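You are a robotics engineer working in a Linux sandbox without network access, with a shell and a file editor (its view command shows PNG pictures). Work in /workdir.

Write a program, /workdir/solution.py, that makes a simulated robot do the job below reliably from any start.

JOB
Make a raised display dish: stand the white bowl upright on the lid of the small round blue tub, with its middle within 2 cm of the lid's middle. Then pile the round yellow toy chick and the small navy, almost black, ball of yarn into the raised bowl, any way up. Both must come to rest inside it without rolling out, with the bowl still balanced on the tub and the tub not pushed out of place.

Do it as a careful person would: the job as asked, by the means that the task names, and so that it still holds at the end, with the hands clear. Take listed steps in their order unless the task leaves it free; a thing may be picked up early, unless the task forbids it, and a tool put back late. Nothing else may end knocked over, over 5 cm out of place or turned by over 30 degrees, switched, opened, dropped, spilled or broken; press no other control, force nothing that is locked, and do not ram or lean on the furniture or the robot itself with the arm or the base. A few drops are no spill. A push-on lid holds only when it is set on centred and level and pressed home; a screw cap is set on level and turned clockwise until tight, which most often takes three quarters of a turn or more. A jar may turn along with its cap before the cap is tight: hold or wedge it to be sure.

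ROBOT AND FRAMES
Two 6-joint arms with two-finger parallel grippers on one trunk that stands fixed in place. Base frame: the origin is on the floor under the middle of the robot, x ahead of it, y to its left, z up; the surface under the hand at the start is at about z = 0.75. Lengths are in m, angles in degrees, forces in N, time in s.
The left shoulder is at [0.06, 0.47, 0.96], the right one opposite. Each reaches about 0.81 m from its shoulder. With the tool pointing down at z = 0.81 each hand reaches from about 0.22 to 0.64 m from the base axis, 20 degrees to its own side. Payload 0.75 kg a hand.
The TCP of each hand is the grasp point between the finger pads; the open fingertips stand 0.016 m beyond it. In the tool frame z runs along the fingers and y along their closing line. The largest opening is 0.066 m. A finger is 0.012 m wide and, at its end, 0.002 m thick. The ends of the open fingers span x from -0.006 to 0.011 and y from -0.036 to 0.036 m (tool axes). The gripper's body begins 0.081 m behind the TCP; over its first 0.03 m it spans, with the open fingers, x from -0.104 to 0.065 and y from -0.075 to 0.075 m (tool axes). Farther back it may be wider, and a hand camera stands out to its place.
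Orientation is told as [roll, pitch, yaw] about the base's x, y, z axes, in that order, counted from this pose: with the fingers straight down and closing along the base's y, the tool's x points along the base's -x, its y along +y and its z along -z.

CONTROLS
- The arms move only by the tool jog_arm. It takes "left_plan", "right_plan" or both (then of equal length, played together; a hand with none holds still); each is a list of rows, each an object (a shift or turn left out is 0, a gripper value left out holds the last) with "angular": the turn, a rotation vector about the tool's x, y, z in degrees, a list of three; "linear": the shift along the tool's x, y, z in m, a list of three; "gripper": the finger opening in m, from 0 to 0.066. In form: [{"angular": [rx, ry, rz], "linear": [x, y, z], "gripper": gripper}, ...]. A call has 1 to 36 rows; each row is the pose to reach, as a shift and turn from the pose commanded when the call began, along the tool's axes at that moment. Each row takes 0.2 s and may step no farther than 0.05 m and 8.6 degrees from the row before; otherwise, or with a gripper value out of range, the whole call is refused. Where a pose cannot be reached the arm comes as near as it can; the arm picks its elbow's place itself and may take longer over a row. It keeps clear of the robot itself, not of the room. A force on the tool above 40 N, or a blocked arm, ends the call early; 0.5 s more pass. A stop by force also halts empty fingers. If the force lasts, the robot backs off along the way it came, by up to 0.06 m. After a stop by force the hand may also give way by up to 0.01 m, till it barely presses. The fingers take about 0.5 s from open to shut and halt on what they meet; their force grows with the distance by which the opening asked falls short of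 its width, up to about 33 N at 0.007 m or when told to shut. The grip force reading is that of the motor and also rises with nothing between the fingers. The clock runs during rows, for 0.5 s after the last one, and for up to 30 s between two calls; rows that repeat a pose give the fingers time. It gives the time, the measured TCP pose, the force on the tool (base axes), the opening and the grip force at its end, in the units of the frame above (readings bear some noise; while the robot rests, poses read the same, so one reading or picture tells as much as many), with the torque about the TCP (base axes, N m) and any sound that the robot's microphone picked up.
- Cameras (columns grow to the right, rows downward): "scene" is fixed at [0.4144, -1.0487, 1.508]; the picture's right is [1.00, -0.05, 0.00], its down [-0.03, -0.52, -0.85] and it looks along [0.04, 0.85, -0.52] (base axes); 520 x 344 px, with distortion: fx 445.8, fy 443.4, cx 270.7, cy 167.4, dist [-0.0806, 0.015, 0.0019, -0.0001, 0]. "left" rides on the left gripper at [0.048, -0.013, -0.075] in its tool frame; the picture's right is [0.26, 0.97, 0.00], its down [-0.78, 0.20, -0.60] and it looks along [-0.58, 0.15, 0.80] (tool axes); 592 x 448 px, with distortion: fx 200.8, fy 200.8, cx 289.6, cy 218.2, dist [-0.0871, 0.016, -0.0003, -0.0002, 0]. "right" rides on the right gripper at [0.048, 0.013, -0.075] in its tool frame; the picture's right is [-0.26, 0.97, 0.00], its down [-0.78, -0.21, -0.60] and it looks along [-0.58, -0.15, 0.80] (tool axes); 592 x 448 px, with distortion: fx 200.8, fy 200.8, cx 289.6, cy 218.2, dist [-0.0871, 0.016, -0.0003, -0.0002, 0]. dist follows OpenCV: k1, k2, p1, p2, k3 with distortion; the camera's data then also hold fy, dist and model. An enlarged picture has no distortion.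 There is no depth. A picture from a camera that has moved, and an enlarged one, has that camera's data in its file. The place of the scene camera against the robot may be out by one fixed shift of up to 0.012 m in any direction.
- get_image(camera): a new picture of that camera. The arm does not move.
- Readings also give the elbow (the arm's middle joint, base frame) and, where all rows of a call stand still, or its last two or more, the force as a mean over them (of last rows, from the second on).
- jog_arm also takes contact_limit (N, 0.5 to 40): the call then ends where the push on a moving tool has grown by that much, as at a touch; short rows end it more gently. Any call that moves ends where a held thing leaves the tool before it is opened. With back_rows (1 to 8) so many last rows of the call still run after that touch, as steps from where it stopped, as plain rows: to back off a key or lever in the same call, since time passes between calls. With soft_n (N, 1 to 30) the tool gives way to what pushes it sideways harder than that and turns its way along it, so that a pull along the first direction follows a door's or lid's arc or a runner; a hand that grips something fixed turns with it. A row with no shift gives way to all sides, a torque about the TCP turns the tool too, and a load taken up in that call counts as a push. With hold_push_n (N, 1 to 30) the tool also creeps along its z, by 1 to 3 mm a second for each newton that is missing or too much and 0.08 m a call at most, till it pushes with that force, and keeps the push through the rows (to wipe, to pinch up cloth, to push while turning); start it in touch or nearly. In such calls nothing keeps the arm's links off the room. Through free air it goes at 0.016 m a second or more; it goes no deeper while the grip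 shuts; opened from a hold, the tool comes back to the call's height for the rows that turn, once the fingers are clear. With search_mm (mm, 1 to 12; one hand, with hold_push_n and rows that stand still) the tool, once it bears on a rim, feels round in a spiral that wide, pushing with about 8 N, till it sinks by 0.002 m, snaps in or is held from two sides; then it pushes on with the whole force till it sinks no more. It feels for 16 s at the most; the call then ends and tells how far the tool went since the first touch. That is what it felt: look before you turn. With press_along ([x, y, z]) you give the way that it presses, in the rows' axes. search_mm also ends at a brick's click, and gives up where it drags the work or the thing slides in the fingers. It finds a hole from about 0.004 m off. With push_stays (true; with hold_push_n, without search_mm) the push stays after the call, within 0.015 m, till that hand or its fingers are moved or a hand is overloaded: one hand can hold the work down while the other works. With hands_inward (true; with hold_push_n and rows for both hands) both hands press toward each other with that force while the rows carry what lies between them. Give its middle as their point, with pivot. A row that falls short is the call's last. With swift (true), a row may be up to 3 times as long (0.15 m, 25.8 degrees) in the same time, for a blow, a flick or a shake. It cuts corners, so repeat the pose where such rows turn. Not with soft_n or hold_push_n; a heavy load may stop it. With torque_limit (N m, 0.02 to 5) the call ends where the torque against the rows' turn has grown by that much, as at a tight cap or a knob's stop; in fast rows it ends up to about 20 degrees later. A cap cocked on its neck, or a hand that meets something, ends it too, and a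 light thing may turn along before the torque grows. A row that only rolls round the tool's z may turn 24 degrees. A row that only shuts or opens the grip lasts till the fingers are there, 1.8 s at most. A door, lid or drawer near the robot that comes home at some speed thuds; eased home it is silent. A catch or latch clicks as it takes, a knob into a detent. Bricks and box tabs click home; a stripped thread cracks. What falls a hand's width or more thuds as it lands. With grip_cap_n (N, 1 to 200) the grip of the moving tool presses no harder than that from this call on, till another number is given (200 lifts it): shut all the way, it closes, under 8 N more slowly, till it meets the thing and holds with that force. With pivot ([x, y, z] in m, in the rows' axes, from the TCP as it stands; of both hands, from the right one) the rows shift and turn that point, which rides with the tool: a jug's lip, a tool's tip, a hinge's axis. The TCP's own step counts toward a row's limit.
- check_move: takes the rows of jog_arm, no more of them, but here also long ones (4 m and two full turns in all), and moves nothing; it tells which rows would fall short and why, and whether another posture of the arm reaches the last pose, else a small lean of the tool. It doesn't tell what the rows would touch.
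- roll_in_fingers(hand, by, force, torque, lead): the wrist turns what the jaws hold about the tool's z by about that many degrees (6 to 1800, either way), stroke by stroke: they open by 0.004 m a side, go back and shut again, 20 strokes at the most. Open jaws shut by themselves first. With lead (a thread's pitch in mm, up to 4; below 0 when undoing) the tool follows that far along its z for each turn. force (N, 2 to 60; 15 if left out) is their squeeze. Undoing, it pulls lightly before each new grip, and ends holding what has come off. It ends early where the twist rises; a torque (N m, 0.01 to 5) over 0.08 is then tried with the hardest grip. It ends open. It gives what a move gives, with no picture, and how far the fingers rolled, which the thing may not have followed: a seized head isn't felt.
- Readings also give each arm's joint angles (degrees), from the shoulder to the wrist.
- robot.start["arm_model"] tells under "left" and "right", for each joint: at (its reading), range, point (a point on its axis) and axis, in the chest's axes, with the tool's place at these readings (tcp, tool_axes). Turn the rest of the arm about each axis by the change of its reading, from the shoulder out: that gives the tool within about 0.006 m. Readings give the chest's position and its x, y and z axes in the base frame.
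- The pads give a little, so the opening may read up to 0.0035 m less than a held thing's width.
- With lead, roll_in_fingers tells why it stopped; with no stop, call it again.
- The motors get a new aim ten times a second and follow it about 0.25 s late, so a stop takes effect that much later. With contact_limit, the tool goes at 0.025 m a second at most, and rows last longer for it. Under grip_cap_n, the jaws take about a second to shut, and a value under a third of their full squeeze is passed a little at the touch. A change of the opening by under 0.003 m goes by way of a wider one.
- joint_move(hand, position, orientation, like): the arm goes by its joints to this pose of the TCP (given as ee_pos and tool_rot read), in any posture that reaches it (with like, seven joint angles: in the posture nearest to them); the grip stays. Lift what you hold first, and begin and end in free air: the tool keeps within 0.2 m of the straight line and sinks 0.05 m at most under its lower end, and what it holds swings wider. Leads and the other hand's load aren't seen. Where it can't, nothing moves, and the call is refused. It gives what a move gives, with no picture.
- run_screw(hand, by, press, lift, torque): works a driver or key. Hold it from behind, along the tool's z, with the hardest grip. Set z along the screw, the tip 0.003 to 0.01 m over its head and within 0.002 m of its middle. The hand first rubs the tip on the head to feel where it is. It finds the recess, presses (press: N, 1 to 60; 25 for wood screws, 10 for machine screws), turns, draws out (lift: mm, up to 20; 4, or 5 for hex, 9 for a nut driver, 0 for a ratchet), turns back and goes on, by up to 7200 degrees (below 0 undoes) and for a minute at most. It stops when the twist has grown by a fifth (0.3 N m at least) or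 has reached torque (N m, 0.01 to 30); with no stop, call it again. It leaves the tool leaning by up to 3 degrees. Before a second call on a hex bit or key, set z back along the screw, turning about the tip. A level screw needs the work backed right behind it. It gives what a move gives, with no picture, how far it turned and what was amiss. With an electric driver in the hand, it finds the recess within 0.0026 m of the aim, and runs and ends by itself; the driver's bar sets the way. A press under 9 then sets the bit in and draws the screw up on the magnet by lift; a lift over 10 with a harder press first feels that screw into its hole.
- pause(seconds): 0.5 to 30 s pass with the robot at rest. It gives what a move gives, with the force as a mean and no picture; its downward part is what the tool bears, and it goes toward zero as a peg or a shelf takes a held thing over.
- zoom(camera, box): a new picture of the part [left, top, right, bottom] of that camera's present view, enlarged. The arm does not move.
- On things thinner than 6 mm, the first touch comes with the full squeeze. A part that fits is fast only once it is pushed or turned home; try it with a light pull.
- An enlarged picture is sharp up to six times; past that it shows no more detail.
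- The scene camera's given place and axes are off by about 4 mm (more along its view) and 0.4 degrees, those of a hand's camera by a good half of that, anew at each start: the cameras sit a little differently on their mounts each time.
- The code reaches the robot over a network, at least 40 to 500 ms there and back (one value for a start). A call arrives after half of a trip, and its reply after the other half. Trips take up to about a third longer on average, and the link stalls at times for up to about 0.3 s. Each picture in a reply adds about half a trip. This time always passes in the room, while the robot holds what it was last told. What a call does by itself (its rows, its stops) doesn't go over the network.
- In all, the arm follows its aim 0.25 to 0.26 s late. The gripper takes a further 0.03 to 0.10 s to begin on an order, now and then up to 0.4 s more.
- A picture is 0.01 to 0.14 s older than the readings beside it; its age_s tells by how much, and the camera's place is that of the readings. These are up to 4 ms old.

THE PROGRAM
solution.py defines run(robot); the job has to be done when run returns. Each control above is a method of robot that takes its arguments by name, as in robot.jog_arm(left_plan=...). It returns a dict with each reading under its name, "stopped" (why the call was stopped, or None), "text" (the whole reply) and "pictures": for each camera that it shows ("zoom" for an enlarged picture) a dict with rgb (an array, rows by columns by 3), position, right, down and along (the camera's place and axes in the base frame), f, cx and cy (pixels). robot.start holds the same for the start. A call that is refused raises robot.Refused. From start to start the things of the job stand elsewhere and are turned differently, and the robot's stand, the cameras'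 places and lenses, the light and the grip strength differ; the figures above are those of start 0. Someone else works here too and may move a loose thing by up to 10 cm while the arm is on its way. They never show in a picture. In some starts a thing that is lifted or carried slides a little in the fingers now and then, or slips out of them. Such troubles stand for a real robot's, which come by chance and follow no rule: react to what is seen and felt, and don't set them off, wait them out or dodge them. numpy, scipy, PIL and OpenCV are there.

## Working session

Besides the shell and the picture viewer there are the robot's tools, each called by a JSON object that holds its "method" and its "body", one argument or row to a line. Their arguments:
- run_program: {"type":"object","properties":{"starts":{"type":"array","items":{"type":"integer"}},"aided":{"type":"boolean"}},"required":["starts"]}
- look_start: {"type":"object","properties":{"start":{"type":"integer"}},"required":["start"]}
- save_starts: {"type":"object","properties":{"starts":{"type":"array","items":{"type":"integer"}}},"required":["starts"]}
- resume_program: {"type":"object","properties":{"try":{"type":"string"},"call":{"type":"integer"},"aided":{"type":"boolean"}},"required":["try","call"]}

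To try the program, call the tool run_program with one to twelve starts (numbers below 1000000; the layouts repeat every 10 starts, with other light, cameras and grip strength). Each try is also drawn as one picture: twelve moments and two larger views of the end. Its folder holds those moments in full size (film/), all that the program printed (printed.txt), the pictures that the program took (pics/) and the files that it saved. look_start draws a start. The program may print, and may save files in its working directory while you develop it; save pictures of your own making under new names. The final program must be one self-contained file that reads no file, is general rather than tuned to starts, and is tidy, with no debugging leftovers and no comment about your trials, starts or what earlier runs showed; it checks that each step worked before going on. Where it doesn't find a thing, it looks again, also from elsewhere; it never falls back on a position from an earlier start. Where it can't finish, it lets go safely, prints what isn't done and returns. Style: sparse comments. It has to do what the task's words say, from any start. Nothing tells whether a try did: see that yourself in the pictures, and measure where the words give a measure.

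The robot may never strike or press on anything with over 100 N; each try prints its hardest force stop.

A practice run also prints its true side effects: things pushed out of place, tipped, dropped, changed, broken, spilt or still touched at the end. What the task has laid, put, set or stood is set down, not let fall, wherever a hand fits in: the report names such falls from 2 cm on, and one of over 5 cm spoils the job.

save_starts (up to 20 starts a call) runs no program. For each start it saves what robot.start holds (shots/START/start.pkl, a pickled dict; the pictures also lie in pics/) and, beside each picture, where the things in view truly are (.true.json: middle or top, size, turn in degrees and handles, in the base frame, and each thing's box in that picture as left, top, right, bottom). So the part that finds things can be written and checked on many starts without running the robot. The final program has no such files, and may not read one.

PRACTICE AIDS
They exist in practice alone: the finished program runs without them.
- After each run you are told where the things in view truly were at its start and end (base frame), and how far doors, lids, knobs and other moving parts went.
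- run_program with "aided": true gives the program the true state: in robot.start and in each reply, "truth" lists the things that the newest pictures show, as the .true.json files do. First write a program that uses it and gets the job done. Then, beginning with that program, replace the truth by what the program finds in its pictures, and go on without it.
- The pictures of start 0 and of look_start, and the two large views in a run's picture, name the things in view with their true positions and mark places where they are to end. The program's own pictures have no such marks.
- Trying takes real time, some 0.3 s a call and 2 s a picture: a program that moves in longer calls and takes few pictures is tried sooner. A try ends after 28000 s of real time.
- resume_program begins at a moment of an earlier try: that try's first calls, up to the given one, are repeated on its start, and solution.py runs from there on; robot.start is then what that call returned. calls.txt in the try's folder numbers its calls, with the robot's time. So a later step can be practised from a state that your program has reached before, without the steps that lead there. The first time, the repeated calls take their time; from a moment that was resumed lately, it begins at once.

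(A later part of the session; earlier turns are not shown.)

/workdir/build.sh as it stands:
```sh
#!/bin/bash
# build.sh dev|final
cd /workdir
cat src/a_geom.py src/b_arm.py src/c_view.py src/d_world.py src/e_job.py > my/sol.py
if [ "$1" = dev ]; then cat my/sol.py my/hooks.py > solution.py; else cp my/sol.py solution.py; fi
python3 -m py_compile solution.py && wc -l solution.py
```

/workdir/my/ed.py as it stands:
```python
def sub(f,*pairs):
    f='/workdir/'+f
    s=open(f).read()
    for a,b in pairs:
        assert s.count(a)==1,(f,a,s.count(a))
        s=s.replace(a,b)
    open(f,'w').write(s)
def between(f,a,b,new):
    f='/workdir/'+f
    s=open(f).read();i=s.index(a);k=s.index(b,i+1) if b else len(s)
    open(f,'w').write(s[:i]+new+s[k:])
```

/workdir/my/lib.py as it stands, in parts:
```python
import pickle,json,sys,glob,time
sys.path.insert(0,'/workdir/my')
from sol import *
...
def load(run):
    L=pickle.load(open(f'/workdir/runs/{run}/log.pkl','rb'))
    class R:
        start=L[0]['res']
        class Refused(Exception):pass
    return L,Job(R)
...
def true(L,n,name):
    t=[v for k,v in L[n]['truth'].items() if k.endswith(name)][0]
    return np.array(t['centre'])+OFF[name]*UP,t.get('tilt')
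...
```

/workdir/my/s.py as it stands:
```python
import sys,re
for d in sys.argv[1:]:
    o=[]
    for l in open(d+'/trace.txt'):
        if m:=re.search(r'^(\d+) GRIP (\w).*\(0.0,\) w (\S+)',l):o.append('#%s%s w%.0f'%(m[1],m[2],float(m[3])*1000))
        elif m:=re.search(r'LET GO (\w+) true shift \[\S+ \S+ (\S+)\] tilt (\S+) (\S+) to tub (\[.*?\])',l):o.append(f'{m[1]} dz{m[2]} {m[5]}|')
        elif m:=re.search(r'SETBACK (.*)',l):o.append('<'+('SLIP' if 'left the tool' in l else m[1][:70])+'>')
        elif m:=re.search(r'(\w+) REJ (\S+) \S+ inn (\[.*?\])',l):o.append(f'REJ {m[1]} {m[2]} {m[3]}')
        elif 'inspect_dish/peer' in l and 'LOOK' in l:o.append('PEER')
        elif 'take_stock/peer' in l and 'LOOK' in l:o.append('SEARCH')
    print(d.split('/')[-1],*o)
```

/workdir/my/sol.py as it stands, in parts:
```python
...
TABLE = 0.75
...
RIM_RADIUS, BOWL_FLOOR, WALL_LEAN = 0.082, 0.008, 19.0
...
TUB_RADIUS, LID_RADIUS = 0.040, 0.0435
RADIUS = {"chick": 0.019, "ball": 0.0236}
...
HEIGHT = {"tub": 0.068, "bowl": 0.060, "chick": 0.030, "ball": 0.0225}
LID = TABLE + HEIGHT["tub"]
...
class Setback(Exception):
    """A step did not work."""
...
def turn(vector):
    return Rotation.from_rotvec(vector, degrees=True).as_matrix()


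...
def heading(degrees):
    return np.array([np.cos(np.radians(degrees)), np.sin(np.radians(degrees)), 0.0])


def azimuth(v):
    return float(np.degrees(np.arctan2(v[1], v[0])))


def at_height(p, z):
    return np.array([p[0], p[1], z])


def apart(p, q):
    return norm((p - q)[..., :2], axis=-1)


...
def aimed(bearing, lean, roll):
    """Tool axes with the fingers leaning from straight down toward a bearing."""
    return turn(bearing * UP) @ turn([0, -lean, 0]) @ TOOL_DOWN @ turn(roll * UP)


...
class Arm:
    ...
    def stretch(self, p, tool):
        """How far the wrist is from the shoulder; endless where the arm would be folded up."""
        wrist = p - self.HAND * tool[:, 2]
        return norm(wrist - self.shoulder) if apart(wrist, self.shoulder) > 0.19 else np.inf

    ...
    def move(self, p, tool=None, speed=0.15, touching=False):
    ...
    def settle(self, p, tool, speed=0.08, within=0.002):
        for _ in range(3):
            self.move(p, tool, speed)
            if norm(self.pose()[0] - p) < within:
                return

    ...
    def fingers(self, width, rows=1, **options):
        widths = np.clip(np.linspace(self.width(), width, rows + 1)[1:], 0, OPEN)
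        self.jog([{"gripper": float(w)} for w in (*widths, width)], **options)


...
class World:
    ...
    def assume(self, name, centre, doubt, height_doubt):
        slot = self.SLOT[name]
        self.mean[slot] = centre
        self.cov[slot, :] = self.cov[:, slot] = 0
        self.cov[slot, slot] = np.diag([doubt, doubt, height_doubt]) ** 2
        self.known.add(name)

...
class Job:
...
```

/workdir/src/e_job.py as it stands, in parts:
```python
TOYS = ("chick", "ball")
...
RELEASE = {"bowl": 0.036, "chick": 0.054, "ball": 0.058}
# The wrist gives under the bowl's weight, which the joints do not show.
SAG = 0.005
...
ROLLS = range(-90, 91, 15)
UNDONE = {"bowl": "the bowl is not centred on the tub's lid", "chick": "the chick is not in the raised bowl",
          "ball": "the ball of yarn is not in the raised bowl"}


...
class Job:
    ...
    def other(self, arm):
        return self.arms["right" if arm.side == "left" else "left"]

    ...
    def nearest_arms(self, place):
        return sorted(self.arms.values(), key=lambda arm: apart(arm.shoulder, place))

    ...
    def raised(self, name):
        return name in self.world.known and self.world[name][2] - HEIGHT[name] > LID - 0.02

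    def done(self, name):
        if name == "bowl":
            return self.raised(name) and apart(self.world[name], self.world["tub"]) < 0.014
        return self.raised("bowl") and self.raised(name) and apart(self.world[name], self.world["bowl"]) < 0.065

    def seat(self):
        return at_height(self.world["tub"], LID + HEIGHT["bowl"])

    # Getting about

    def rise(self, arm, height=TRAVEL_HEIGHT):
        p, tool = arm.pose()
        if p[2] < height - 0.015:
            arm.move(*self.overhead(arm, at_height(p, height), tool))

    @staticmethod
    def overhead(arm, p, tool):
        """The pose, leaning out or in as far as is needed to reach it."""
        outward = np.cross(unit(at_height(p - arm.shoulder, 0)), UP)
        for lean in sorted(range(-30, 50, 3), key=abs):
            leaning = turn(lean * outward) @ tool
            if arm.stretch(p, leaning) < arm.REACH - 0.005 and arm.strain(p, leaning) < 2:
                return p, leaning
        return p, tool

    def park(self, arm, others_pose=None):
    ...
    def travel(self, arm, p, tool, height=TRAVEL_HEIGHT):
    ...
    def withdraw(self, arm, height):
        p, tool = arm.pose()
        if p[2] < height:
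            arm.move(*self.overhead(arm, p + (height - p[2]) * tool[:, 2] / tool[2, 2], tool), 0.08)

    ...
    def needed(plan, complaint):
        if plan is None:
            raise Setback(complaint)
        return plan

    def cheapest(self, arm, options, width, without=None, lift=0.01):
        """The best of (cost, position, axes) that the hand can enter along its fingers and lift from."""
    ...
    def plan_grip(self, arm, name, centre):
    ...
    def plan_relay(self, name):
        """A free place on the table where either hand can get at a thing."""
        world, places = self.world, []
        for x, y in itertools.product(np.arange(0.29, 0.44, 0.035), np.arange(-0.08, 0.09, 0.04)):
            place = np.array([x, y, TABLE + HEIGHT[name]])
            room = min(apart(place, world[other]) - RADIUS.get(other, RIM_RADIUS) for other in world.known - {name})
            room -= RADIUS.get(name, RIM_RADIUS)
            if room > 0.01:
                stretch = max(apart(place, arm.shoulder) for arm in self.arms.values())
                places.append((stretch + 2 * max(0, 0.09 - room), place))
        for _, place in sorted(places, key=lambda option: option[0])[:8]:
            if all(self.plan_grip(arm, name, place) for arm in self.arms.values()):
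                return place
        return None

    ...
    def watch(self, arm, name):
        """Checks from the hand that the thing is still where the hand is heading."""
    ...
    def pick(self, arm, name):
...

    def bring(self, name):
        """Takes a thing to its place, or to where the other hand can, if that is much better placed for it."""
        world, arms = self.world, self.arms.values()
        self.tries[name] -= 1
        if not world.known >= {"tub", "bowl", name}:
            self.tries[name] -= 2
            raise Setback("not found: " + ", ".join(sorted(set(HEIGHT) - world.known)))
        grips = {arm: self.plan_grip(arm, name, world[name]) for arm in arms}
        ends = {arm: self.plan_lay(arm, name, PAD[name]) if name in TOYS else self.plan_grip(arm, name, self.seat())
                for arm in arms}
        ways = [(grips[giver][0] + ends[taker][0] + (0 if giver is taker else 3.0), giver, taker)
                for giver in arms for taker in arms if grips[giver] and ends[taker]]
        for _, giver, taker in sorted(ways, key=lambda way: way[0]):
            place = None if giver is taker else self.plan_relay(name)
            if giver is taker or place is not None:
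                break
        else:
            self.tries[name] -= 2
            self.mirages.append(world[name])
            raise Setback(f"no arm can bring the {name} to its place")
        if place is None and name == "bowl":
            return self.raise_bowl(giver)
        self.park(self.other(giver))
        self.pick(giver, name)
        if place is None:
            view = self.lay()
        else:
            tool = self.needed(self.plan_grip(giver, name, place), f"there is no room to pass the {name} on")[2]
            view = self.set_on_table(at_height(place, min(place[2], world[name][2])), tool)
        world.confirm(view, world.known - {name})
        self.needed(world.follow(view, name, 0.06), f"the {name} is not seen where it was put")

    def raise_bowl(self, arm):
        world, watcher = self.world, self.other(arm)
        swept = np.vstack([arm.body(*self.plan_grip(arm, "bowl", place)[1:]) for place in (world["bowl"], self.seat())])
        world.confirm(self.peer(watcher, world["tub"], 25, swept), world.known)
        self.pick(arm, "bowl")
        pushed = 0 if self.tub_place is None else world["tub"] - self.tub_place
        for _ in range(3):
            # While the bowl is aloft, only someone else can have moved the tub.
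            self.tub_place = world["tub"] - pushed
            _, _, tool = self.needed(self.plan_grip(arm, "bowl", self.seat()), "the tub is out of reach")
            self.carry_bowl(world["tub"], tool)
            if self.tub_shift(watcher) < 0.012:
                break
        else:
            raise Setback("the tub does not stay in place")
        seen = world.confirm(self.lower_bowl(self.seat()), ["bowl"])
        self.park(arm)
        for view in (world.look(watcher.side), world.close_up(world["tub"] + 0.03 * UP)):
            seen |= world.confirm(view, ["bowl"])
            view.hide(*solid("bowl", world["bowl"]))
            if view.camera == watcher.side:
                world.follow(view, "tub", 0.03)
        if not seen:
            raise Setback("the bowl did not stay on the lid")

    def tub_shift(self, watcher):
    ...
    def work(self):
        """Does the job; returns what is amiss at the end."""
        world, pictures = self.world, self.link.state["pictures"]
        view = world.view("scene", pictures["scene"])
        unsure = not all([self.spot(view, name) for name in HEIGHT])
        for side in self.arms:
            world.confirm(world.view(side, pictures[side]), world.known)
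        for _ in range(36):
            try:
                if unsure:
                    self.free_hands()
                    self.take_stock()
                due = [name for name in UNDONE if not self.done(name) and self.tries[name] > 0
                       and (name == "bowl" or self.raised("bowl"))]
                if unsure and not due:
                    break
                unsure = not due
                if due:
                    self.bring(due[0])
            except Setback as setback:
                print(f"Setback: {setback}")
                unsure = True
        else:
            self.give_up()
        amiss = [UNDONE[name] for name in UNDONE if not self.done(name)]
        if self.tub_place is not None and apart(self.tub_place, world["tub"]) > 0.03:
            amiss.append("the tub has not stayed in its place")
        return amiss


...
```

View /workdir/runs/018_start122/film.png

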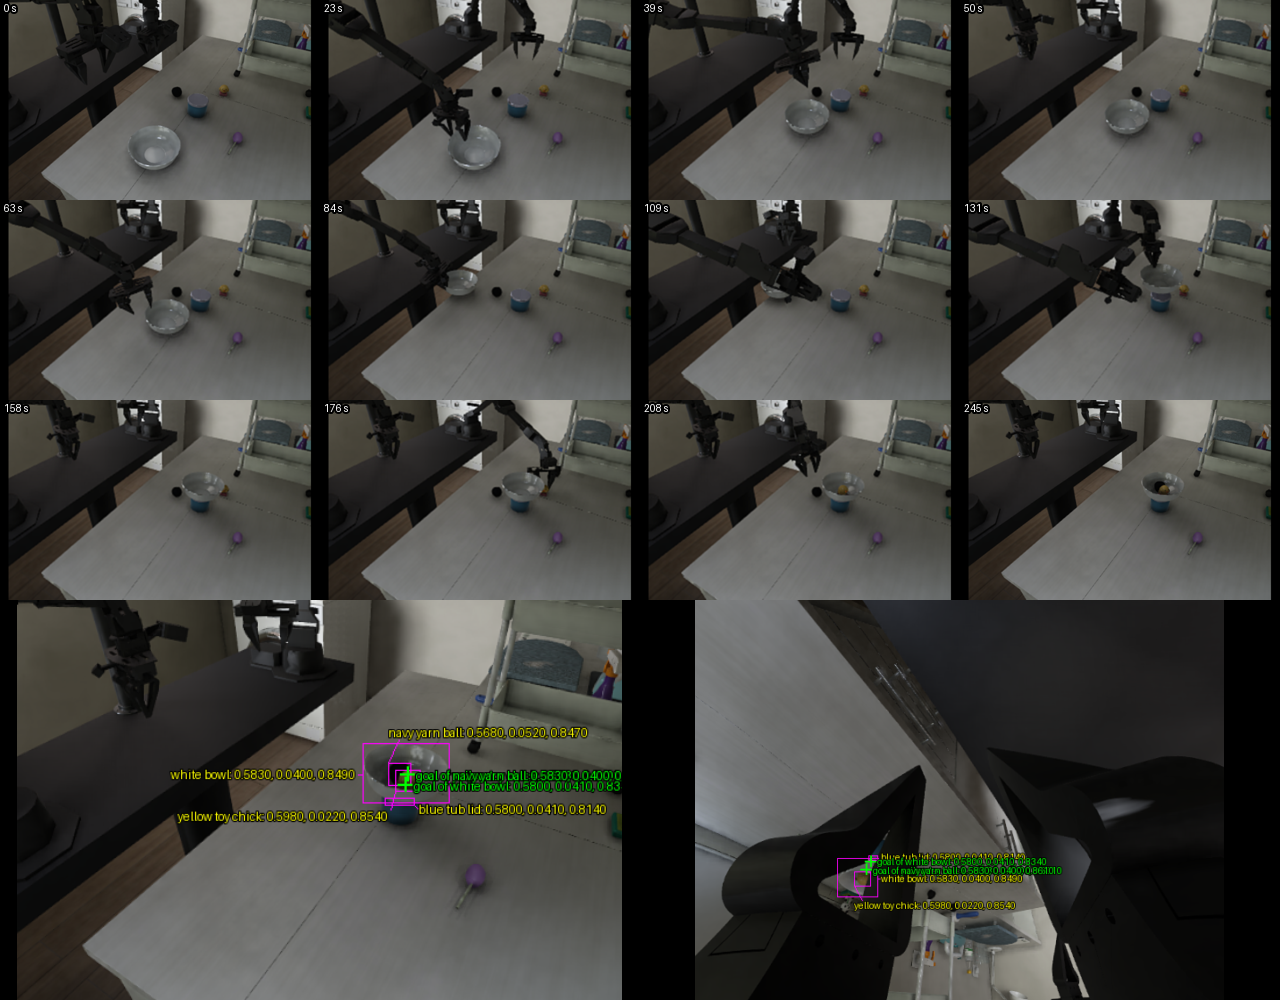

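```bash
cd /workdir; cat my/drop.py; cat my/p1.py; cp -r src my/src_v1; cat > my/e1.py <<'EOF'
import sys; sys.path.insert(0,'/workdir/my')
from ed import *
sub('src/e_job.py',
('''UNDONE = {"bowl": "the bowl is not centred on the tub's lid", "chick": "the chick is not in the raised bowl",
          "ball": "the ball of yarn is not in the raised bowl"}
''','''UNDONE = {"tub": "the tub has not stayed in its place", "bowl": "the bowl is not centred on the tub's lid",
          "chick": "the chick is not in the raised bowl", "ball": "the ball of yarn is not in the raised bowl"}
'''),
('''# The wrist gives under''','''FINGERTIP, CRADLE = np.array([0.0, 0.0, 0.016]), 0.03
# The wrist gives under'''),
('''    def done(self, name):
''','''    def done(self, name):
        if name == "tub":
            return self.tub_place is None or apart(self.world[name], self.tub_place) < 0.02
'''),
('''    def seat(self):
''','''    def due(self, name):
        in_turn = name == "bowl" or self.raised("bowl") == (name in TOYS)
        return in_turn and not self.done(name) and self.tries[name] > 0

    def seat(self):
'''),
('''            room -= RADIUS.get(name, RIM_RADIUS)
            if room > 0.01:
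''','''            room -= RADIUS.get(name, RIM_RADIUS)
            if room > 0.01 and not self.blocks_tub(name, place, 0.01):
'''),
('''    @staticmethod
    def off_table(p):''','''    def blocks_tub(self, name, place, margin=0.0):
        """Whether a thing at that place keeps the tub from being pushed back."""
        if not self.due("tub"):
            return False
        lane = np.linspace(self.world["tub"], self.tub_place, 5)[1:]
        return apart(lane, place).min() < TUB_RADIUS + RADIUS.get(name, RIM_RADIUS) + margin

    def plan_push(self):
        """The arm, its pose behind the tub, and the stroke that gets the tub nearest to its place."""
        tub, plans = self.world["tub"], []
        for arm, veer in itertools.product(self.arms.values(), range(-50, 51, 10)):
            bearing = azimuth(self.tub_place - tub) + veer
            way, options = heading(bearing), []
            stroke = way * (way @ (self.tub_place - tub) + 0.02)
            for lean, tilt in itertools.product(range(25, 61, 5), range(-40, 41, 10)):
                tool = turn(tilt * way) @ aimed(bearing, lean, 0)
                p = at_height(tub, TABLE + 0.022) - (TUB_RADIUS + 0.018) * way - tool @ FINGERTIP
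                if arm.stretch(p + stroke, tool) < arm.REACH:
                    options.append((abs(veer) / 6 + abs(lean - 35) / 30 + abs(tilt) / 30, p, tool))
            plan = self.cheapest(arm, options, CRADLE)
            if plan and self.cheapest(arm, [(0, plan[1] + stroke, plan[2])], CRADLE, "tub"):
                plans.append((*plan, arm, stroke))
        return min(plans, key=lambda plan: plan[0], default=None)

    @staticmethod
    def off_table(p):'''),
('''        self.tries[name] -= 1
        if not world.known >= {"tub", "bowl", name}:
            self.tries[name] -= 2
            raise Setback("not found: " + ", ".join(sorted(set(HEIGHT) - world.known)))
''',''),
('''    def bring(self, name):
''','''    def see_to(self, name):
        self.tries[name] -= 1
        if not self.world.known >= {"tub", "bowl", name}:
            self.tries[name] -= 2
            raise Setback("not found: " + ", ".join(sorted(set(HEIGHT) - self.world.known)))
        if name == "tub":
            self.push_tub_back()
        else:
            self.bring(name)

    def push_tub_back(self):
        """Slides the tub to its place, cradled low down between the fingertips."""
        world = self.world
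        for name in world.known - {"tub"}:
            if self.blocks_tub(name, world[name]):
                place = self.needed(self.plan_relay(name), f"there is no room to put the {name} aside")
                return self.shift(self.nearest_arms(world[name])[0], name, place)
        self.tries["tub"] -= 2
        _, p, tool, arm, stroke = self.needed(self.plan_push(), "no hand can push the tub back")
        behind = p - world["tub"]
        self.park(self.other(arm))
        self.travel(arm, *self.overhead(arm, p - 0.08 * tool[:, 2], tool))
        if self.watch(arm, "tub"):
            arm.fingers(CRADLE)
            arm.settle(world["tub"] + behind, tool, within=0.004)
            arm.move(world["tub"] + behind + stroke, tool, 0.03, touching=True)
            world.assume("tub", self.tub_place, 0.03, 0.001)
            self.withdraw(arm, LID + 0.02)
            self.watch(arm, "tub")

    def bring(self, name):
'''),
('''        if place is None and name == "bowl":
            return self.raise_bowl(giver)
        self.park(self.other(giver))
        self.pick(giver, name)
''','''        if place is None and name == "bowl":
            self.raise_bowl(giver)
        else:
            self.shift(giver, name, place)

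    def shift(self, arm, name, place):
        """Takes a thing to a place on the table or, with none given, into the bowl."""
        world = self.world
        self.park(self.other(arm))
        self.pick(arm, name)
'''),
('''self.plan_grip(giver, name, place), f"there is no room to pass the {name} on")[2]''','''self.plan_grip(arm, name, place), f"there is no room to set the {name} down")[2]'''),
('''        pushed = 0 if self.tub_place is None else world["tub"] - self.tub_place
''','''        pushed = 0 if self.tub_place is None else world["tub"] - self.tub_place
        with contextlib.suppress(Setback):
            self.tub_shift(watcher)
'''),
('''                due = [name for name in UNDONE if not self.done(name) and self.tries[name] > 0
                       and (name == "bowl" or self.raised("bowl"))]
''','''                due = list(filter(self.due, UNDONE))
'''),
('self.bring(due[0])','self.see_to(due[0])'),
('''        amiss = [UNDONE[name] for name in UNDONE if not self.done(name)]
        if self.tub_place is not None and apart(self.tub_place, world["tub"]) > 0.03:
            amiss.append("the tub has not stayed in its place")
        return amiss
''','''        return [UNDONE[name] for name in UNDONE if not self.done(name)]
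'''))
EOF
python3 my/e1.py; ./build.sh dev
```

```text
import random
class Drop:
    rng=None;what=None;at=None;count=0
_call2=Link.call
def call2(self,control,**kw):
    if Drop.rng is None:
        Drop.rng=random.Random(int(self.robot.start['pictures']['scene']['rgb'].sum())+SALT)
        Drop.what=Drop.rng.choice(WHAT);Drop.at=Drop.rng.uniform(*SPAN)
    h=D.job.held
    if control=='jog_arm' and h and h.name==Drop.what:
        key=h.arm.side+'_plan';rows=kw.get(key)
        if rows and 'linear' in rows[0]:
            p,T=h.arm.pose();goal=D.job.world['tub']
            for i,r in enumerate(rows):
                c=p+T@r['linear']+T@turn(r['angular'])@h.centre
                if c[2]>h.origin[2]+.06 and 1-apart(c,goal)/apart(h.origin,goal)>Drop.at:
                    say('  SETBACK TESTDROP',h.name,mm(c-goal));Drop.what=None
                    nx=rows[min(i+1,len(rows)-1)];w=min(.066,h.arm.width()+(.012 if h.name!='ball' else .025))
                    kw[key]=rows[:i][-30:]+[{**r,'gripper':w},nx,nx,nx,{**nx,'gripper':0.},nx]
                    res=_call2(self,control,**kw);return {**res,'stopped':'test'}
    return _call2(self,control,**kw)
Link.call=call2
import sys,pickle,json,time;sys.path.insert(0,'my')
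from sol import *
np.set_printoptions(precision=3,suppress=True,linewidth=200)
def desc(arm,pl,c):
    if pl is None:return 'None'
    q=arm.posture(*pl[1:]);return 'c%.1f lean%.0f j4=%.0f j5=%.0f d%s'%(pl[0],np.degrees(np.arccos(-pl[2][2,2])),q[4],q[5],((pl[1]-c)*1000).round())
for i in range(10):
    S=pickle.load(open(f'shots/{i}/start.pkl','rb'))
    T={t['name'].split()[-1]:np.array(t['centre']) for c in('scene','left','right') for t in json.load(open(f'shots/{i}/pics/000_{c}.true.json'))['things']}
    class R:start=S
    j=Job(R);w=j.world;t=time.time()
    for n in HEIGHT:w.assume(n,at_height(T[n],TABLE+HEIGHT[n]),.01,.01)
    L,Rr=j.arms.values()
    print(i,'bowl',desc(Rr,j.plan_grip(Rr,'bowl',w['bowl']),w['bowl']),'|',desc(Rr,j.plan_grip(Rr,'bowl',j.seat()),j.seat()))
    w.assume('bowl',j.seat(),.01,.01)
    for n in TOYS:
        a,b=j.plan_lay(L,n,PAD[n]),j.plan_lay(Rr,n,PAD[n])
        print('  ',n,desc(L,j.plan_grip(L,n,w[n]),w[n]),'| L',desc(L,a,w['bowl']),'| R',desc(Rr,b,w['bowl']),'%.1fs'%(time.time()-t))
        w.assume(n,at_height((a or b)[1]+(a or b)[2]@PAD[n],LID+BOWL_FLOOR+HEIGHT[n]),.01,.01)
1362 solution.py
```

```bash
cd /workdir; cat > my/p2.py <<'EOF'
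import sys,pickle,json,time;sys.path.insert(0,'my')
from sol import *
for i in range(10):
    S=pickle.load(open(f'shots/{i}/start.pkl','rb'))
    T={t['name'].split()[-1]:np.array(t['centre']) for c in('scene','left','right') for t in json.load(open(f'shots/{i}/pics/000_{c}.true.json'))['things']}
    class R:start=S
    j=Job(R);w=j.world;t=time.time();o=[]
    for n in HEIGHT:w.assume(n,at_height(T[n],TABLE+HEIGHT[n]),.01,.01)
    home=j.tub_place=w['tub'];b=azimuth(home-w['bowl'])
    for d in(-30,0,30):
        w.assume('tub',home+.04*heading(b+d),.01,.01);w.assume('bowl',at_height(home-.14*heading(b+d),.81),.01,.01)
        pl=j.plan_push()
        o.append('%4.0f None'%(b+d) if pl is None else '%4.0f %s c%.1f veer%.0f lean%.0f'%(b+d,pl[3].side[0],pl[0],(azimuth(-pl[4])-b-d+180)%360-180,np.degrees(np.arccos(-pl[2][2,2]))))
    print(i,' | '.join(o),'%.1fs'%(time.time()-t))
EOF
python3 my/p2.py; sed 's/1-apart(c,goal)\/apart(h.origin,goal)>Drop.at/apart(c,goal)<Drop.at/' my/drop.py > my/drop2.py
```

```text
0   54 None |   84 l c7.4 veer40 lean30 |  114 l c0.2 veer0 lean30 0.7s
1   76 l c2.8 veer10 lean25 |  106 l c0.5 veer0 lean36 |  136 l c2.5 veer0 lean32 1.4s
2   53 l c4.9 veer20 lean38 |   83 l c0.8 veer0 lean40 |  113 l c0.0 veer-0 lean35 0.7s
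3   58 l c0.7 veer0 lean27 |   88 l c2.0 veer0 lean25 |  118 l c2.4 veer-10 lean40 2.0s
4   49 l c0.7 veer0 lean40 |   79 l c0.0 veer-0 lean35 |  109 l c0.4 veer0 lean36 1.3s
5   21 None |   51 l c8.2 veer40 lean36 |   81 l c1.1 veer-0 lean32 0.3s
6   70 l c0.0 veer0 lean35 |  100 l c0.0 veer0 lean35 |  130 l c1.1 veer0 lean32 1.8s
7   47 l c5.6 veer20 lean48 |   77 l c1.4 veer-0 lean48 |  107 l c0.5 veer0 lean40 0.8s
8   58 l c0.0 veer-0 lean35 |   88 l c0.0 veer-0 lean35 |  118 l c1.1 veer0 lean32 1.1s
9   51 l c4.0 veer10 lean46 |   81 l c0.7 veer-0 lean40 |  111 l c0.0 veer-0 lean35 0.5s
```

```bash
cd /workdir; sed -i 's/itertools.product(range(25, 61, 5), range(-40, 41, 10))/itertools.product(range(15, 61, 5), range(-60, 61, 10))/; s|abs(lean - 35) / 30 + abs(tilt) / 30|abs(lean - 35) / 15 + abs(tilt) / 30|' src/e_job.py; ./build.sh dev; python3 my/p2.py; (echo; echo "SALT=1;WHAT=['bowl'];SPAN=(0.055,0.095)"; cat my/drop2.py) >> solution.py
```

```text
1362 solution.py
0   54 None |   84 l c7.6 veer40 lean30 |  114 l c0.4 veer0 lean35 1.2s
1   76 l c3.1 veer10 lean31 |  106 l c0.5 veer0 lean36 |  136 l c2.9 veer0 lean32 2.1s
2   53 l c5.3 veer20 lean38 |   83 l c0.8 veer0 lean40 |  113 l c0.0 veer-0 lean35 0.9s
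3   58 l c1.0 veer0 lean31 |   88 l c1.7 veer0 lean15 |  118 l c1.2 veer0 lean40 2.3s
4   49 l c0.7 veer0 lean40 |   79 l c0.0 veer-0 lean35 |  109 l c0.4 veer0 lean36 1.5s
5   21 l c13.5 veer50 lean42 |   51 l c7.5 veer30 lean36 |   81 l c1.4 veer-0 lean32 0.7s
6   70 l c0.0 veer0 lean35 |  100 l c0.0 veer0 lean35 |  130 l c1.1 veer0 lean45 2.0s
7   47 l c5.4 veer-0 lean52 |   77 l c1.6 veer-0 lean48 |  107 l c0.7 veer0 lean40 1.3s
8   58 l c0.0 veer-0 lean35 |   88 l c0.0 veer-0 lean35 |  118 l c1.1 veer0 lean20 1.7s
9   51 l c4.3 veer10 lean46 |   81 l c0.7 veer-0 lean40 |  111 l c0.0 veer-0 lean35 1.0s
```

{"method": "run_program", "body": {
  "starts": [60,61,62,63,64,65,66,67,68,69],
  "aided": true
}}

```text
start 60: the program ran to its end; ended at 184 s after 93 calls; force stops 0; side effects: none; picture: runs/019_start60/film.png
truly, at the start (base frame, m): white bowl middle [0.53, -0.232, 0.781], turned 18.0 degrees; blue tub lid middle [0.557, 0.015, 0.814], turned -146.0 degrees; yellow toy chick middle [0.579, 0.126, 0.774], turned -124.0 degrees; navy yarn ball middle [0.441, 0.164, 0.772], turned -75.0 degrees; blue tub middle [0.557, 0.015, 0.78], turned -146.0 degrees; purple toy tulip middle [0.69, -0.108, 0.767], turned -86.0 degrees; slate grey hand towel middle [0.666, -0.573, 0.816], its own corners [[0.82, -0.529, 0.837], [0.468, -0.546, 0.735], [0.509, -0.687, 0.819], [0.839, -0.715, 0.753]], 26% lying open
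truly, at the end (base frame, m): white bowl middle [0.558, 0.015, 0.849], turned 32.0 degrees; blue tub lid middle [0.558, 0.017, 0.814], turned -146.0 degrees; yellow toy chick middle [0.573, -0.005, 0.853], turned -51.0 degrees; navy yarn ball middle [0.536, 0.02, 0.847], turned -149.0 degrees
truly, parts that move: trolley castor turns from 0 (shut) to 360 (open) degrees: 0 at the start, 0 to 0 on the way, 0 at the end; trolley wheel turns from 0 (shut) to 360 (open) degrees: 0 at the start, 0 to 0 on the way, 0 at the end
Setback: the right arm was stopped: test
Done.

start 61: the program ran to its end; ended at 243 s after 131 calls; force stops 0; side effects: none; picture: runs/019_start61/film.png
truly, at the start (base frame, m): white bowl middle [0.445, -0.206, 0.781], turned -8.0 degrees; blue tub lid middle [0.356, 0.105, 0.814], turned 53.0 degrees; yellow toy chick middle [0.43, 0.227, 0.774], turned -94.0 degrees; navy yarn ball middle [0.298, 0.273, 0.772], turned 99.0 degrees; blue tub middle [0.356, 0.105, 0.78], turned 53.0 degrees; purple toy tulip middle [0.64, 0.06, 0.767], turned -86.0 degrees; trolley castor middle [0.557, 0.383, 0.778], turned to 0.0 degrees (shut 0.0, open 360.0); trolley wheel middle [0.552, 0.383, 0.765], turned to 0.0 degrees (shut 0.0, open 360.0)
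truly, at the end (base frame, m): white bowl middle [0.361, 0.098, 0.849], turned 39.0 degrees; blue tub lid middle [0.36, 0.101, 0.814], turned 36.0 degrees; yellow toy chick middle [0.369, 0.088, 0.85], turned -21.0 degrees; navy yarn ball middle [0.34, 0.121, 0.849], turned 53.0 degrees; blue tub middle [0.36, 0.101, 0.78], turned 36.0 degrees
truly, parts that move: trolley castor turns from 0 (shut) to 360 (open) degrees: 0 at the start, 0 to 0 on the way, 0 at the end; trolley wheel turns from 0 (shut) to 360 (open) degrees: 0 at the start, 0 to 0 on the way, 0 at the end; trolley castor turns from 0 (shut) to 360 (open) degrees: 0 at the start, 0 to 0 on the way, 0 at the end; trolley wheel turns from 0 (shut) to 360 (open) degrees: 0 at the start, 0 to 0 on the way, 0 at the end; trolley castor turns from 0 (shut) to 360 (open) degrees: 0 at the start, 0 to 0 on the way, 0 at the end; trolley wheel turns from 0 (shut) to 360 (open) degrees: 0 at the start, 0 to 0 on the way, 0 at the end
Setback: the right arm was stopped: test
Done.

start 62: the program ran to its end; ended at 278 s after 140 calls; force stops 0; side effects: none; picture: runs/019_start62/film.png
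truly, at the start (base frame, m): white bowl middle [0.55, -0.274, 0.781], turned -178.0 degrees; blue tub lid middle [0.583, 0.005, 0.814], turned -21.0 degrees; yellow toy chick middle [0.64, 0.189, 0.774], turned 16.0 degrees; navy yarn ball middle [0.456, 0.065, 0.772], turned -127.0 degrees; blue tub middle [0.583, 0.005, 0.78], turned -21.0 degrees
truly, at the end (base frame, m): white bowl middle [0.583, 0.007, 0.849], turned -53.0 degrees; blue tub lid middle [0.582, 0.005, 0.814], turned -68.0 degrees; yellow toy chick middle [0.599, -0.011, 0.854], turned 31.0 degrees; navy yarn ball middle [0.572, 0.02, 0.847], turned -137.0 degrees
truly, parts that move: trolley wheel turns from 0 (shut) to 360 (open) degrees: 0 at the start, 0 to 0 on the way, 0 at the end; trolley castor turns from 0 (shut) to 360 (open) degrees: 0 at the start, 0 to 0 on the way, 0 at the end; trolley wheel turns from 0 (shut) to 360 (open) degrees: 0 at the start, 0 to 0 on the way, 0 at the end; trolley castor turns from 0 (shut) to 360 (open) degrees: 0 at the start, 0 to 0 on the way, 0 at the end; trolley castor turns from 0 (shut) to 360 (open) degrees: 0 at the start, 0 to 0 on the way, 0 at the end; trolley wheel turns from 0 (shut) to 360 (open) degrees: 0 at the start, 0 to 0 on the way, 0 at the end; trolley wheel turns from 0 (shut) to 360 (open) degrees: 0 at the start, 0 to 0 on the way, 0 at the end; trolley castor turns from 0 (shut) to 360 (open) degrees: 0 at the start, 0 to 0 on the way, 0 at the end
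Setback: the right arm was stopped: test
Done.

start 63: the program ran to its end; ended at 197 s after 124 calls; force stops 0; side effects: none; picture: runs/019_start63/film.png
truly, at the start (base frame, m): white bowl middle [0.353, -0.207, 0.781], turned 81.0 degrees; blue tub lid middle [0.36, 0.005, 0.814], turned -12.0 degrees; yellow toy chick middle [0.507, 0.243, 0.774], turned -162.0 degrees; navy yarn ball middle [0.395, 0.156, 0.772], turned -32.0 degrees; blue tub middle [0.36, 0.005, 0.78], turned -12.0 degrees; purple toy tulip middle [0.69, -0.003, 0.767], turned -86.0 degrees
truly, at the end (base frame, m): white bowl middle [0.368, 0.015, 0.849], turned -153.0 degrees; blue tub lid middle [0.367, 0.009, 0.814], turned -7.0 degrees; yellow toy chick middle [0.377, -0.001, 0.852], turned 167.0 degrees; navy yarn ball middle [0.351, 0.033, 0.847], turned -27.0 degrees; blue tub middle [0.367, 0.009, 0.78], turned -7.0 degrees
truly, parts that move: trolley castor turns from 0 (shut) to 360 (open) degrees: 0 at the start, 0 to 0 on the way, 0 at the end; trolley wheel turns from 0 (shut) to 360 (open) degrees: 0 at the start, 0 to 0 on the way, 0 at the end; top white drawer unit drawer slides from 0 (shut) to 475 (open) mm: 0 at the start, 0 to 0 on the way, 0 at the end; trolley castor turns from 0 (shut) to 360 (open) degrees: 0 at the start, 0 to 0 on the way, 0 at the end; trolley wheel turns from 0 (shut) to 360 (open) degrees: 0 at the start, 0 to 0 on the way, 0 at the end; trolley castor turns from 0 (shut) to 360 (open) degrees: 0 at the start, 0 to 0 on the way, 0 at the end; trolley wheel turns from 0 (shut) to 360 (open) degrees: 0 at the start, 0 to 0 on the way, 0 at the end
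Setback: the right arm was stopped: test
Setback: there is no room to put the bowl aside
Setback: there is no room to put the bowl aside
Setback: there is no room to put the bowl aside
Setback: there is no room to put the bowl aside
Setback: there is no room to put the bowl aside
Setback: there is no room to put the bowl aside
Setback: there is no room to put the bowl aside
Done.

start 64: the program ran to its end; ended at 276 s after 129 calls; force stops 0; side effects: none; picture: runs/019_start64/film.png
truly, at the start (base frame, m): white bowl middle [0.394, -0.25, 0.781], turned -110.0 degrees; blue tub lid middle [0.44, -0.013, 0.814], turned -88.0 degrees; yellow toy chick middle [0.413, 0.316, 0.774], turned 16.0 degrees; navy yarn ball middle [0.306, 0.229, 0.772], turned 123.0 degrees; blue tub middle [0.44, -0.013, 0.78], turned -88.0 degrees; purple toy tulip middle [0.541, 0.001, 0.767], turned -86.0 degrees
truly, at the end (base frame, m): white bowl middle [0.442, -0.023, 0.849], turned 12.0 degrees; yellow toy chick middle [0.452, -0.043, 0.853], turned -24.0 degrees; navy yarn ball middle [0.426, -0.003, 0.847], turned 117.0 degrees; blue tub middle [0.443, -0.02, 0.78], turned -109.0 degrees
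truly, parts that move: trolley wheel turns from 0 (shut) to 360 (open) degrees: 0 at the start, 0 to 0 on the way, 0 at the end; trolley castor turns from 0 (shut) to 360 (open) degrees: 0 at the start, 0 to 0 on the way, 0 at the end; trolley castor turns from 0 (shut) to 360 (open) degrees: 0 at the start, 0 to 0 on the way, 0 at the end; trolley wheel turns from 0 (shut) to 360 (open) degrees: 0 at the start, 0 to 0 on the way, 0 at the end; trolley castor turns from 0 (shut) to 360 (open) degrees: 0 at the start, 0 to 0 on the way, 0 at the end; trolley wheel turns from 0 (shut) to 360 (open) degrees: 0 at the start, 0 to 0 on the way, 0 at the end
Setback: the right arm was stopped: test
Done.

start 65: the program ran to its end; ended at 228 s after 122 calls; force stops 0; side effects: blue tub was pushed out of place; picture: runs/019_start65/film.png
truly, at the start (base frame, m): white bowl middle [0.324, -0.327, 0.781], turned 0.0 degrees; blue tub lid middle [0.562, -0.035, 0.814], turned -107.0 degrees; yellow toy chick middle [0.572, 0.138, 0.774], turned 74.0 degrees; navy yarn ball middle [0.334, 0.187, 0.772], turned 145.0 degrees; blue tub middle [0.562, -0.035, 0.78], turned -107.0 degrees
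truly, at the end (base frame, m): white bowl middle [0.607, 0.066, 0.849], turned 157.0 degrees; yellow toy chick middle [0.621, 0.048, 0.852], turned 126.0 degrees; navy yarn ball middle [0.589, 0.079, 0.847], turned 146.0 degrees
truly, parts that move: trolley castor turns from 0 (shut) to 360 (open) degrees: 0 at the start, 0 to 0 on the way, 0 at the end; trolley wheel turns from 0 (shut) to 360 (open) degrees: 0 at the start, 0 to 0 on the way, 0 at the end; top white drawer unit drawer slides from 0 (shut) to 475 (open) mm: 0 at the start, 0 to 0 on the way, 0 at the end; second white drawer unit drawer slides from 0 (shut) to 475 (open) mm: -0 at the start, -0 to -0 on the way, -0 at the end
Setback: the right arm was stopped: test
Setback: no hand can push the tub back
Setback: no hand can push the tub back
Setback: no hand can push the tub back
Not done: the tub has not stayed in its place

start 66: the program ran to its end; ended at 229 s after 123 calls; force stops 0; side effects: none; picture: runs/019_start66/film.png
truly, at the start (base frame, m): white bowl middle [0.498, -0.197, 0.781], turned -144.0 degrees; blue tub lid middle [0.463, 0.009, 0.814], turned -123.0 degrees; yellow toy chick middle [0.46, 0.306, 0.774], turned 140.0 degrees; navy yarn ball middle [0.32, 0.057, 0.772], turned 42.0 degrees; blue tub middle [0.463, 0.009, 0.78], turned -123.0 degrees
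truly, at the end (base frame, m): white bowl middle [0.468, 0.004, 0.849], turned -114.0 degrees; blue tub lid middle [0.465, 0.007, 0.814], turned -102.0 degrees; yellow toy chick middle [0.487, -0.016, 0.854], turned 110.0 degrees; navy yarn ball middle [0.455, 0.019, 0.847], turned 25.0 degrees; blue tub middle [0.465, 0.007, 0.78], turned -102.0 degrees
truly, parts that move: trolley wheel turns from 0 (shut) to 360 (open) degrees: 0 at the start, 0 to 0 on the way, 0 at the end; top white drawer unit drawer slides from 0 (shut) to 475 (open) mm: 0 at the start, 0 to 0 on the way, 0 at the end; trolley castor turns from 0 (shut) to 360 (open) degrees: 0 at the start, 0 to 0 on the way, 0 at the end; trolley wheel turns from 0 (shut) to 360 (open) degrees: 0 at the start, 0 to 0 on the way, 0 at the end; trolley wheel turns from 0 (shut) to 360 (open) degrees: 0 at the start, 0 to 0 on the way, 0 at the end; trolley castor turns from 0 (shut) to 360 (open) degrees: 0 at the start, 0 to 0 on the way, 0 at the end; trolley castor turns from 0 (shut) to 360 (open) degrees: 0 at the start, 0 to 0 on the way, 0 at the end; second white drawer unit drawer slides from 0 (shut) to 475 (open) mm: -0 at the start, -0 to -0 on the way, -0 at the end
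Setback: the right arm was stopped: test
Setback: the right arm was stopped: stopped in row 11 (right hand): the held thing left the tool; the commanded pose is now the measured one
Done.

start 67: the program ran to its end; ended at 291 s after 155 calls; force stops 0; side effects: none; picture: runs/019_start67/film.png
truly, at the start (base frame, m): white bowl middle [0.44, -0.387, 0.781], turned 175.0 degrees; blue tub lid middle [0.503, -0.122, 0.814], turned -177.0 degrees; yellow toy chick middle [0.559, 0.116, 0.774], turned -44.0 degrees; navy yarn ball middle [0.366, -0.05, 0.772], turned 143.0 degrees; blue tub middle [0.503, -0.122, 0.78], turned -177.0 degrees; purple toy tulip middle [0.69, -0.175, 0.767], turned -86.0 degrees
truly, at the end (base frame, m): white bowl middle [0.508, -0.128, 0.849], turned -109.0 degrees; blue tub lid middle [0.507, -0.122, 0.814], turned 165.0 degrees; yellow toy chick middle [0.52, -0.119, 0.852], turned -106.0 degrees; navy yarn ball middle [0.485, -0.144, 0.847], turned 65.0 degrees; blue tub middle [0.507, -0.122, 0.78], turned 165.0 degrees
truly, parts that move: trolley castor turns from 0 (shut) to 360 (open) degrees: 0 at the start, 0 to 0 on the way, 0 at the end; trolley wheel turns from 0 (shut) to 360 (open) degrees: 0 at the start, 0 to 0 on the way, 0 at the end; trolley wheel turns from 0 (shut) to 360 (open) degrees: 0 at the start, 0 to 0 on the way, 0 at the end; trolley wheel turns from 0 (shut) to 360 (open) degrees: 0 at the start, 0 to 0 on the way, 0 at the end; trolley castor turns from 0 (shut) to 360 (open) degrees: 0 at the start, 0 to 0 on the way, 0 at the end; trolley castor turns from 0 (shut) to 360 (open) degrees: 0 at the start, 0 to 0 on the way, 0 at the end
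Setback: the right arm was stopped: test
Done.

start 68: the program ran to its end; ended at 204 s after 130 calls; force stops 0; side effects: none; picture: runs/019_start68/film.png
truly, at the start (base frame, m): white bowl middle [0.393, -0.26, 0.781], turned -141.0 degrees; blue tub lid middle [0.399, -0.046, 0.814], turned -93.0 degrees; yellow toy chick middle [0.361, 0.272, 0.774], turned -156.0 degrees; navy yarn ball middle [0.333, 0.119, 0.772], turned -154.0 degrees; blue tub middle [0.399, -0.046, 0.78], turned -93.0 degrees; purple toy tulip middle [0.545, -0.049, 0.767], turned -86.0 degrees
truly, at the end (base frame, m): white bowl middle [0.381, -0.034, 0.849], turned -29.0 degrees; yellow toy chick middle [0.393, -0.054, 0.853], turned -176.0 degrees; navy yarn ball middle [0.37, -0.015, 0.847], turned 178.0 degrees; blue tub middle [0.377, -0.042, 0.78], turned -94.0 degrees
truly, parts that move: trolley castor turns from 0 (shut) to 360 (open) degrees: 0 at the start, 0 to 0 on the way, 0 at the end; trolley wheel turns from 0 (shut) to 360 (open) degrees: 0 at the start, 0 to 0 on the way, 0 at the end; trolley castor turns from 0 (shut) to 360 (open) degrees: 0 at the start, 0 to 0 on the way, 0 at the end; trolley wheel turns from 0 (shut) to 360 (open) degrees: 0 at the start, 0 to 0 on the way, 0 at the end; trolley castor turns from 0 (shut) to 360 (open) degrees: 0 at the start, 0 to 0 on the way, 0 at the end; trolley wheel turns from 0 (shut) to 360 (open) degrees: 0 at the start, 0 to 0 on the way, 0 at the end
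Setback: the right arm was stopped: test
Setback: there is no room to put the bowl aside
Setback: there is no room to put the bowl aside
Setback: there is no room to put the bowl aside
Setback: there is no room to put the bowl aside
Setback: there is no room to put the bowl aside
Setback: there is no room to put the bowl aside
Setback: there is no room to put the bowl aside
Not done: the tub has not stayed in its place

start 69: the program crashed; ended at 337 s after 156 calls; force stops 0; side effects: blue tub was pushed out of place; water bowl was dropped, not set down; yellow toy chick was let fall 4 cm into its place; picture: runs/019_start69/film.png
truly, at the start (base frame, m): white bowl middle [0.538, -0.232, 0.781], turned -14.0 degrees; blue tub lid middle [0.566, -0.049, 0.814], turned 151.0 degrees; yellow toy chick middle [0.443, 0.114, 0.774], turned -142.0 degrees; navy yarn ball middle [0.384, 0.055, 0.772], turned -135.0 degrees; blue tub middle [0.566, -0.049, 0.78], turned 151.0 degrees
truly, at the end (base frame, m): white bowl middle [0.554, -0.14, 0.781], turned 6.0 degrees; blue tub lid middle [0.577, 0.031, 0.814], turned 148.0 degrees; yellow toy chick middle [0.572, -0.033, 0.819], turned -87.0 degrees; navy yarn ball middle [0.386, 0.058, 0.772], turned -135.0 degrees
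truly, parts that move: trolley castor turns from 0 (shut) to 360 (open) degrees: 0 at the start, 0 to 0 on the way, 0 at the end; trolley wheel turns from 0 (shut) to 360 (open) degrees: 0 at the start, 0 to 0 on the way, 0 at the end; top white drawer unit drawer slides from 0 (shut) to 475 (open) mm: 0 at the start, 0 to 0 on the way, 0 at the end
Setback: the right arm was stopped: test
Setback: the bowl is not where it was
Setback: the bowl is not where it was
Setback: the bowl is not where it was
Setback: the bowl is not where it was
Setback: the bowl is not where it was
Setback: the bowl is not where it was
Setback: the bowl is not where it was
Setback: the bowl is not where it was
Setback: the hand cannot get at the chick
Setback: the hand cannot get at the chick
Setback: the hand cannot get at the chick
Traceback (most recent call last):
  File "solution.py", line 1356, in run
    try:_run(robot)
        ~~~~^^^^^^^
  File "solution.py", line 1263, in run
    amiss = Job(robot).work()
  File "solution.py", line 1253, in work
    self.see_to(due[0])
    ~~~~~~~~~~~^^^^^^^^
  File "solution.py", line 1099, in see_to
    self.push_tub_back()
    ~~~~~~~~~~~~~~~~~~^^
  File "solution.py", line 1109, in push_tub_back
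    return self.shift(self.nearest_arms(world[name])[0], name, place)
           ~~~~~~~~~~^^^^^^^^^^^^^^^^^^^^^^^^^^^^^^^^^^^^^^^^^^^^^^^^
  File "solution.py", line 1148, in shift
    self.pick(arm, name)
    ~~~~~~~~~^^^^^^^^^^^
  File "solution.py", line 1000, in pick
    _, p, tool = self.needed(self.plan_grip(arm, name, world[name]), f"the hand cannot get at the {name}")
                 ~~~~~~~~~~~^^^^^^^^^^^^^^^^^^^^^^^^^^^^^^^^^^^^^^^^^^^^^^^^^^^^^^^^^^^^^^^^^^^^^^^^^^^^^^
  File "solution.py", line 878, in needed
    raise Setback(complaint)
          ~~~~~~~^^^^^^^^^^^
  File "solution.py", line 1345, in si
    if D.sb>12:raise SystemError('too many setbacks')
               ^^^^^^^^^^^^^^^^^^^^^^^^^^^^^^^^^^^^^^
SystemError: too many setbacks
```

```bash
cd /workdir; python3 my/s.py runs/019_*
```

```text
019_start60 #11r w4 <TESTDROP bowl [-11 -80 64]> <the right arm was stopped: test> #34r w4 bowl dz-2 [0 -2 60]| #60l w37 chick dz-12 [14 -21 41]| #80l w37 ball dz-13 [-22 3 29]|
019_start61 REJ bowl 0.87 [62 3 4] #15r w3 <TESTDROP bowl [20 -32 86]> <the right arm was stopped: test> REJ tub 0.97 [-52 72 0] #37l w4 bowl dz-1 [-21 -265 -8]| #70l w4 bowl dz-3 [1 -3 60]| #98l w35 chick dz-11 [7 -11 38]| #118l w38 ball dz-12 [-20 20 31]|
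019_start62 #11r w4 <TESTDROP bowl [4 -71 78]> <the right arm was stopped: test> REJ tub 0.90 [5 132 -0] REJ bowl 0.67 [-69 -62 1] #40r w3 bowl dz-6 [-291 -177 -8]| #78l w3 bowl dz-3 [1 2 60]| #107l w37 chick dz-16 [17 -15 42]| #127l w36 ball dz-16 [-10 15 29]|
019_start63 REJ bowl 0.63 [19 -56 -74] #11r w5 <TESTDROP bowl [20 -67 94]> <the right arm was stopped: test> REJ tub 0.99 [-18 80 -0] <there is no room to put the bowl aside> <there is no room to put the bowl aside> <there is no room to put the bowl aside> <there is no room to put the bowl aside> <there is no room to put the bowl aside> <there is no room to put the bowl aside> <there is no room to put the bowl aside> REJ bowl 0.87 [5 -35 -0] #62r w5 bowl dz-1 [1 6 60]| #90l w37 chick dz-7 [10 -10 40]| #110l w36 ball dz-9 [-16 24 29]|
019_start64 #11r w4 <TESTDROP bowl [7 -70 83]> <the right arm was stopped: test> REJ tub 1.00 [17 121 0] #31r w4 bowl dz-1 [-163 -188 -8]| #67l w4 bowl dz-1 [-1 -3 60]| #95l w36 chick dz-7 [9 -22 41]| #115l w38 ball dz-9 [-17 17 29]|
019_start65 #11r w4 <TESTDROP bowl [-24 -71 69]> <the right arm was stopped: test> REJ tub 0.90 [42 104 0] #31r w4 bowl dz-1 [-311 -69 -8]| <no hand can push the tub back> <no hand can push the tub back> <no hand can push the tub back> #63l w3 bowl dz-1 [1 -4 60]| #89l w36 chick dz-7 [13 -20 40]| #109l w36 ball dz-18 [-17 9 29]|
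019_start66 #11r w4 <TESTDROP bowl [21 -86 81]> <the right arm was stopped: test> REJ tub 1.00 [-25 98 -0] #34r w5 <SLIP> #62l w4 <the tub is not seen under the bowl> bowl dz-1 [3 -3 60]| #90l w35 chick dz-7 [18 -20 41]| #110l w34 ball dz-9 [-10 12 29]|
019_start67 #11r w5 <TESTDROP bowl [-4 -59 79]> <the right arm was stopped: test> REJ tub 1.00 [17 115 -0] #33r w4 bowl dz-2 [-222 93 -8]| #69r w4 bowl dz-1 [1 -6 60]| #96l w36 chick dz-6 [-216 174 -38]| #121r w37 chick dz-10 [14 2 40]| #142r w38 ball dz-15 [-22 -22 29]|
019_start68 #11r w5 <TESTDROP bowl [5 -71 82]> <the right arm was stopped: test> REJ tub 1.00 [-10 105 0] <there is no room to put the bowl aside> <there is no room to put the bowl aside> <there is no room to put the bowl aside> <there is no room to put the bowl aside> <there is no room to put the bowl aside> <there is no room to put the bowl aside> <there is no room to put the bowl aside> REJ bowl 0.82 [-2 -37 -2] #63r w5 bowl dz-1 [4 8 60]| REJ chick 0.61 [-74 24 -6] #97l w37 chick dz-5 [16 -12 41]| #117l w37 ball dz-9 [-7 27 29]|
019_start69 #11r w4 <TESTDROP bowl [-6 -49 71]> <the right arm was stopped: test> <the bowl is not where it was> <the bowl is not where it was> <the bowl is not where it was> <the bowl is not where it was> <the bowl is not where it was> <the bowl is not where it was> <the bowl is not where it was> #104r w36 chick dz-40 [-5 -64 7]| #125r w40 <the bowl is not where it was> ball dz-8 [-191 27 -46]| PEER PEER REJ tub 1.00 [7 79 0] <the hand cannot get at the chick> <the hand cannot get at the chick> <the hand cannot get at the chick> <the hand cannot get at the chick>
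```

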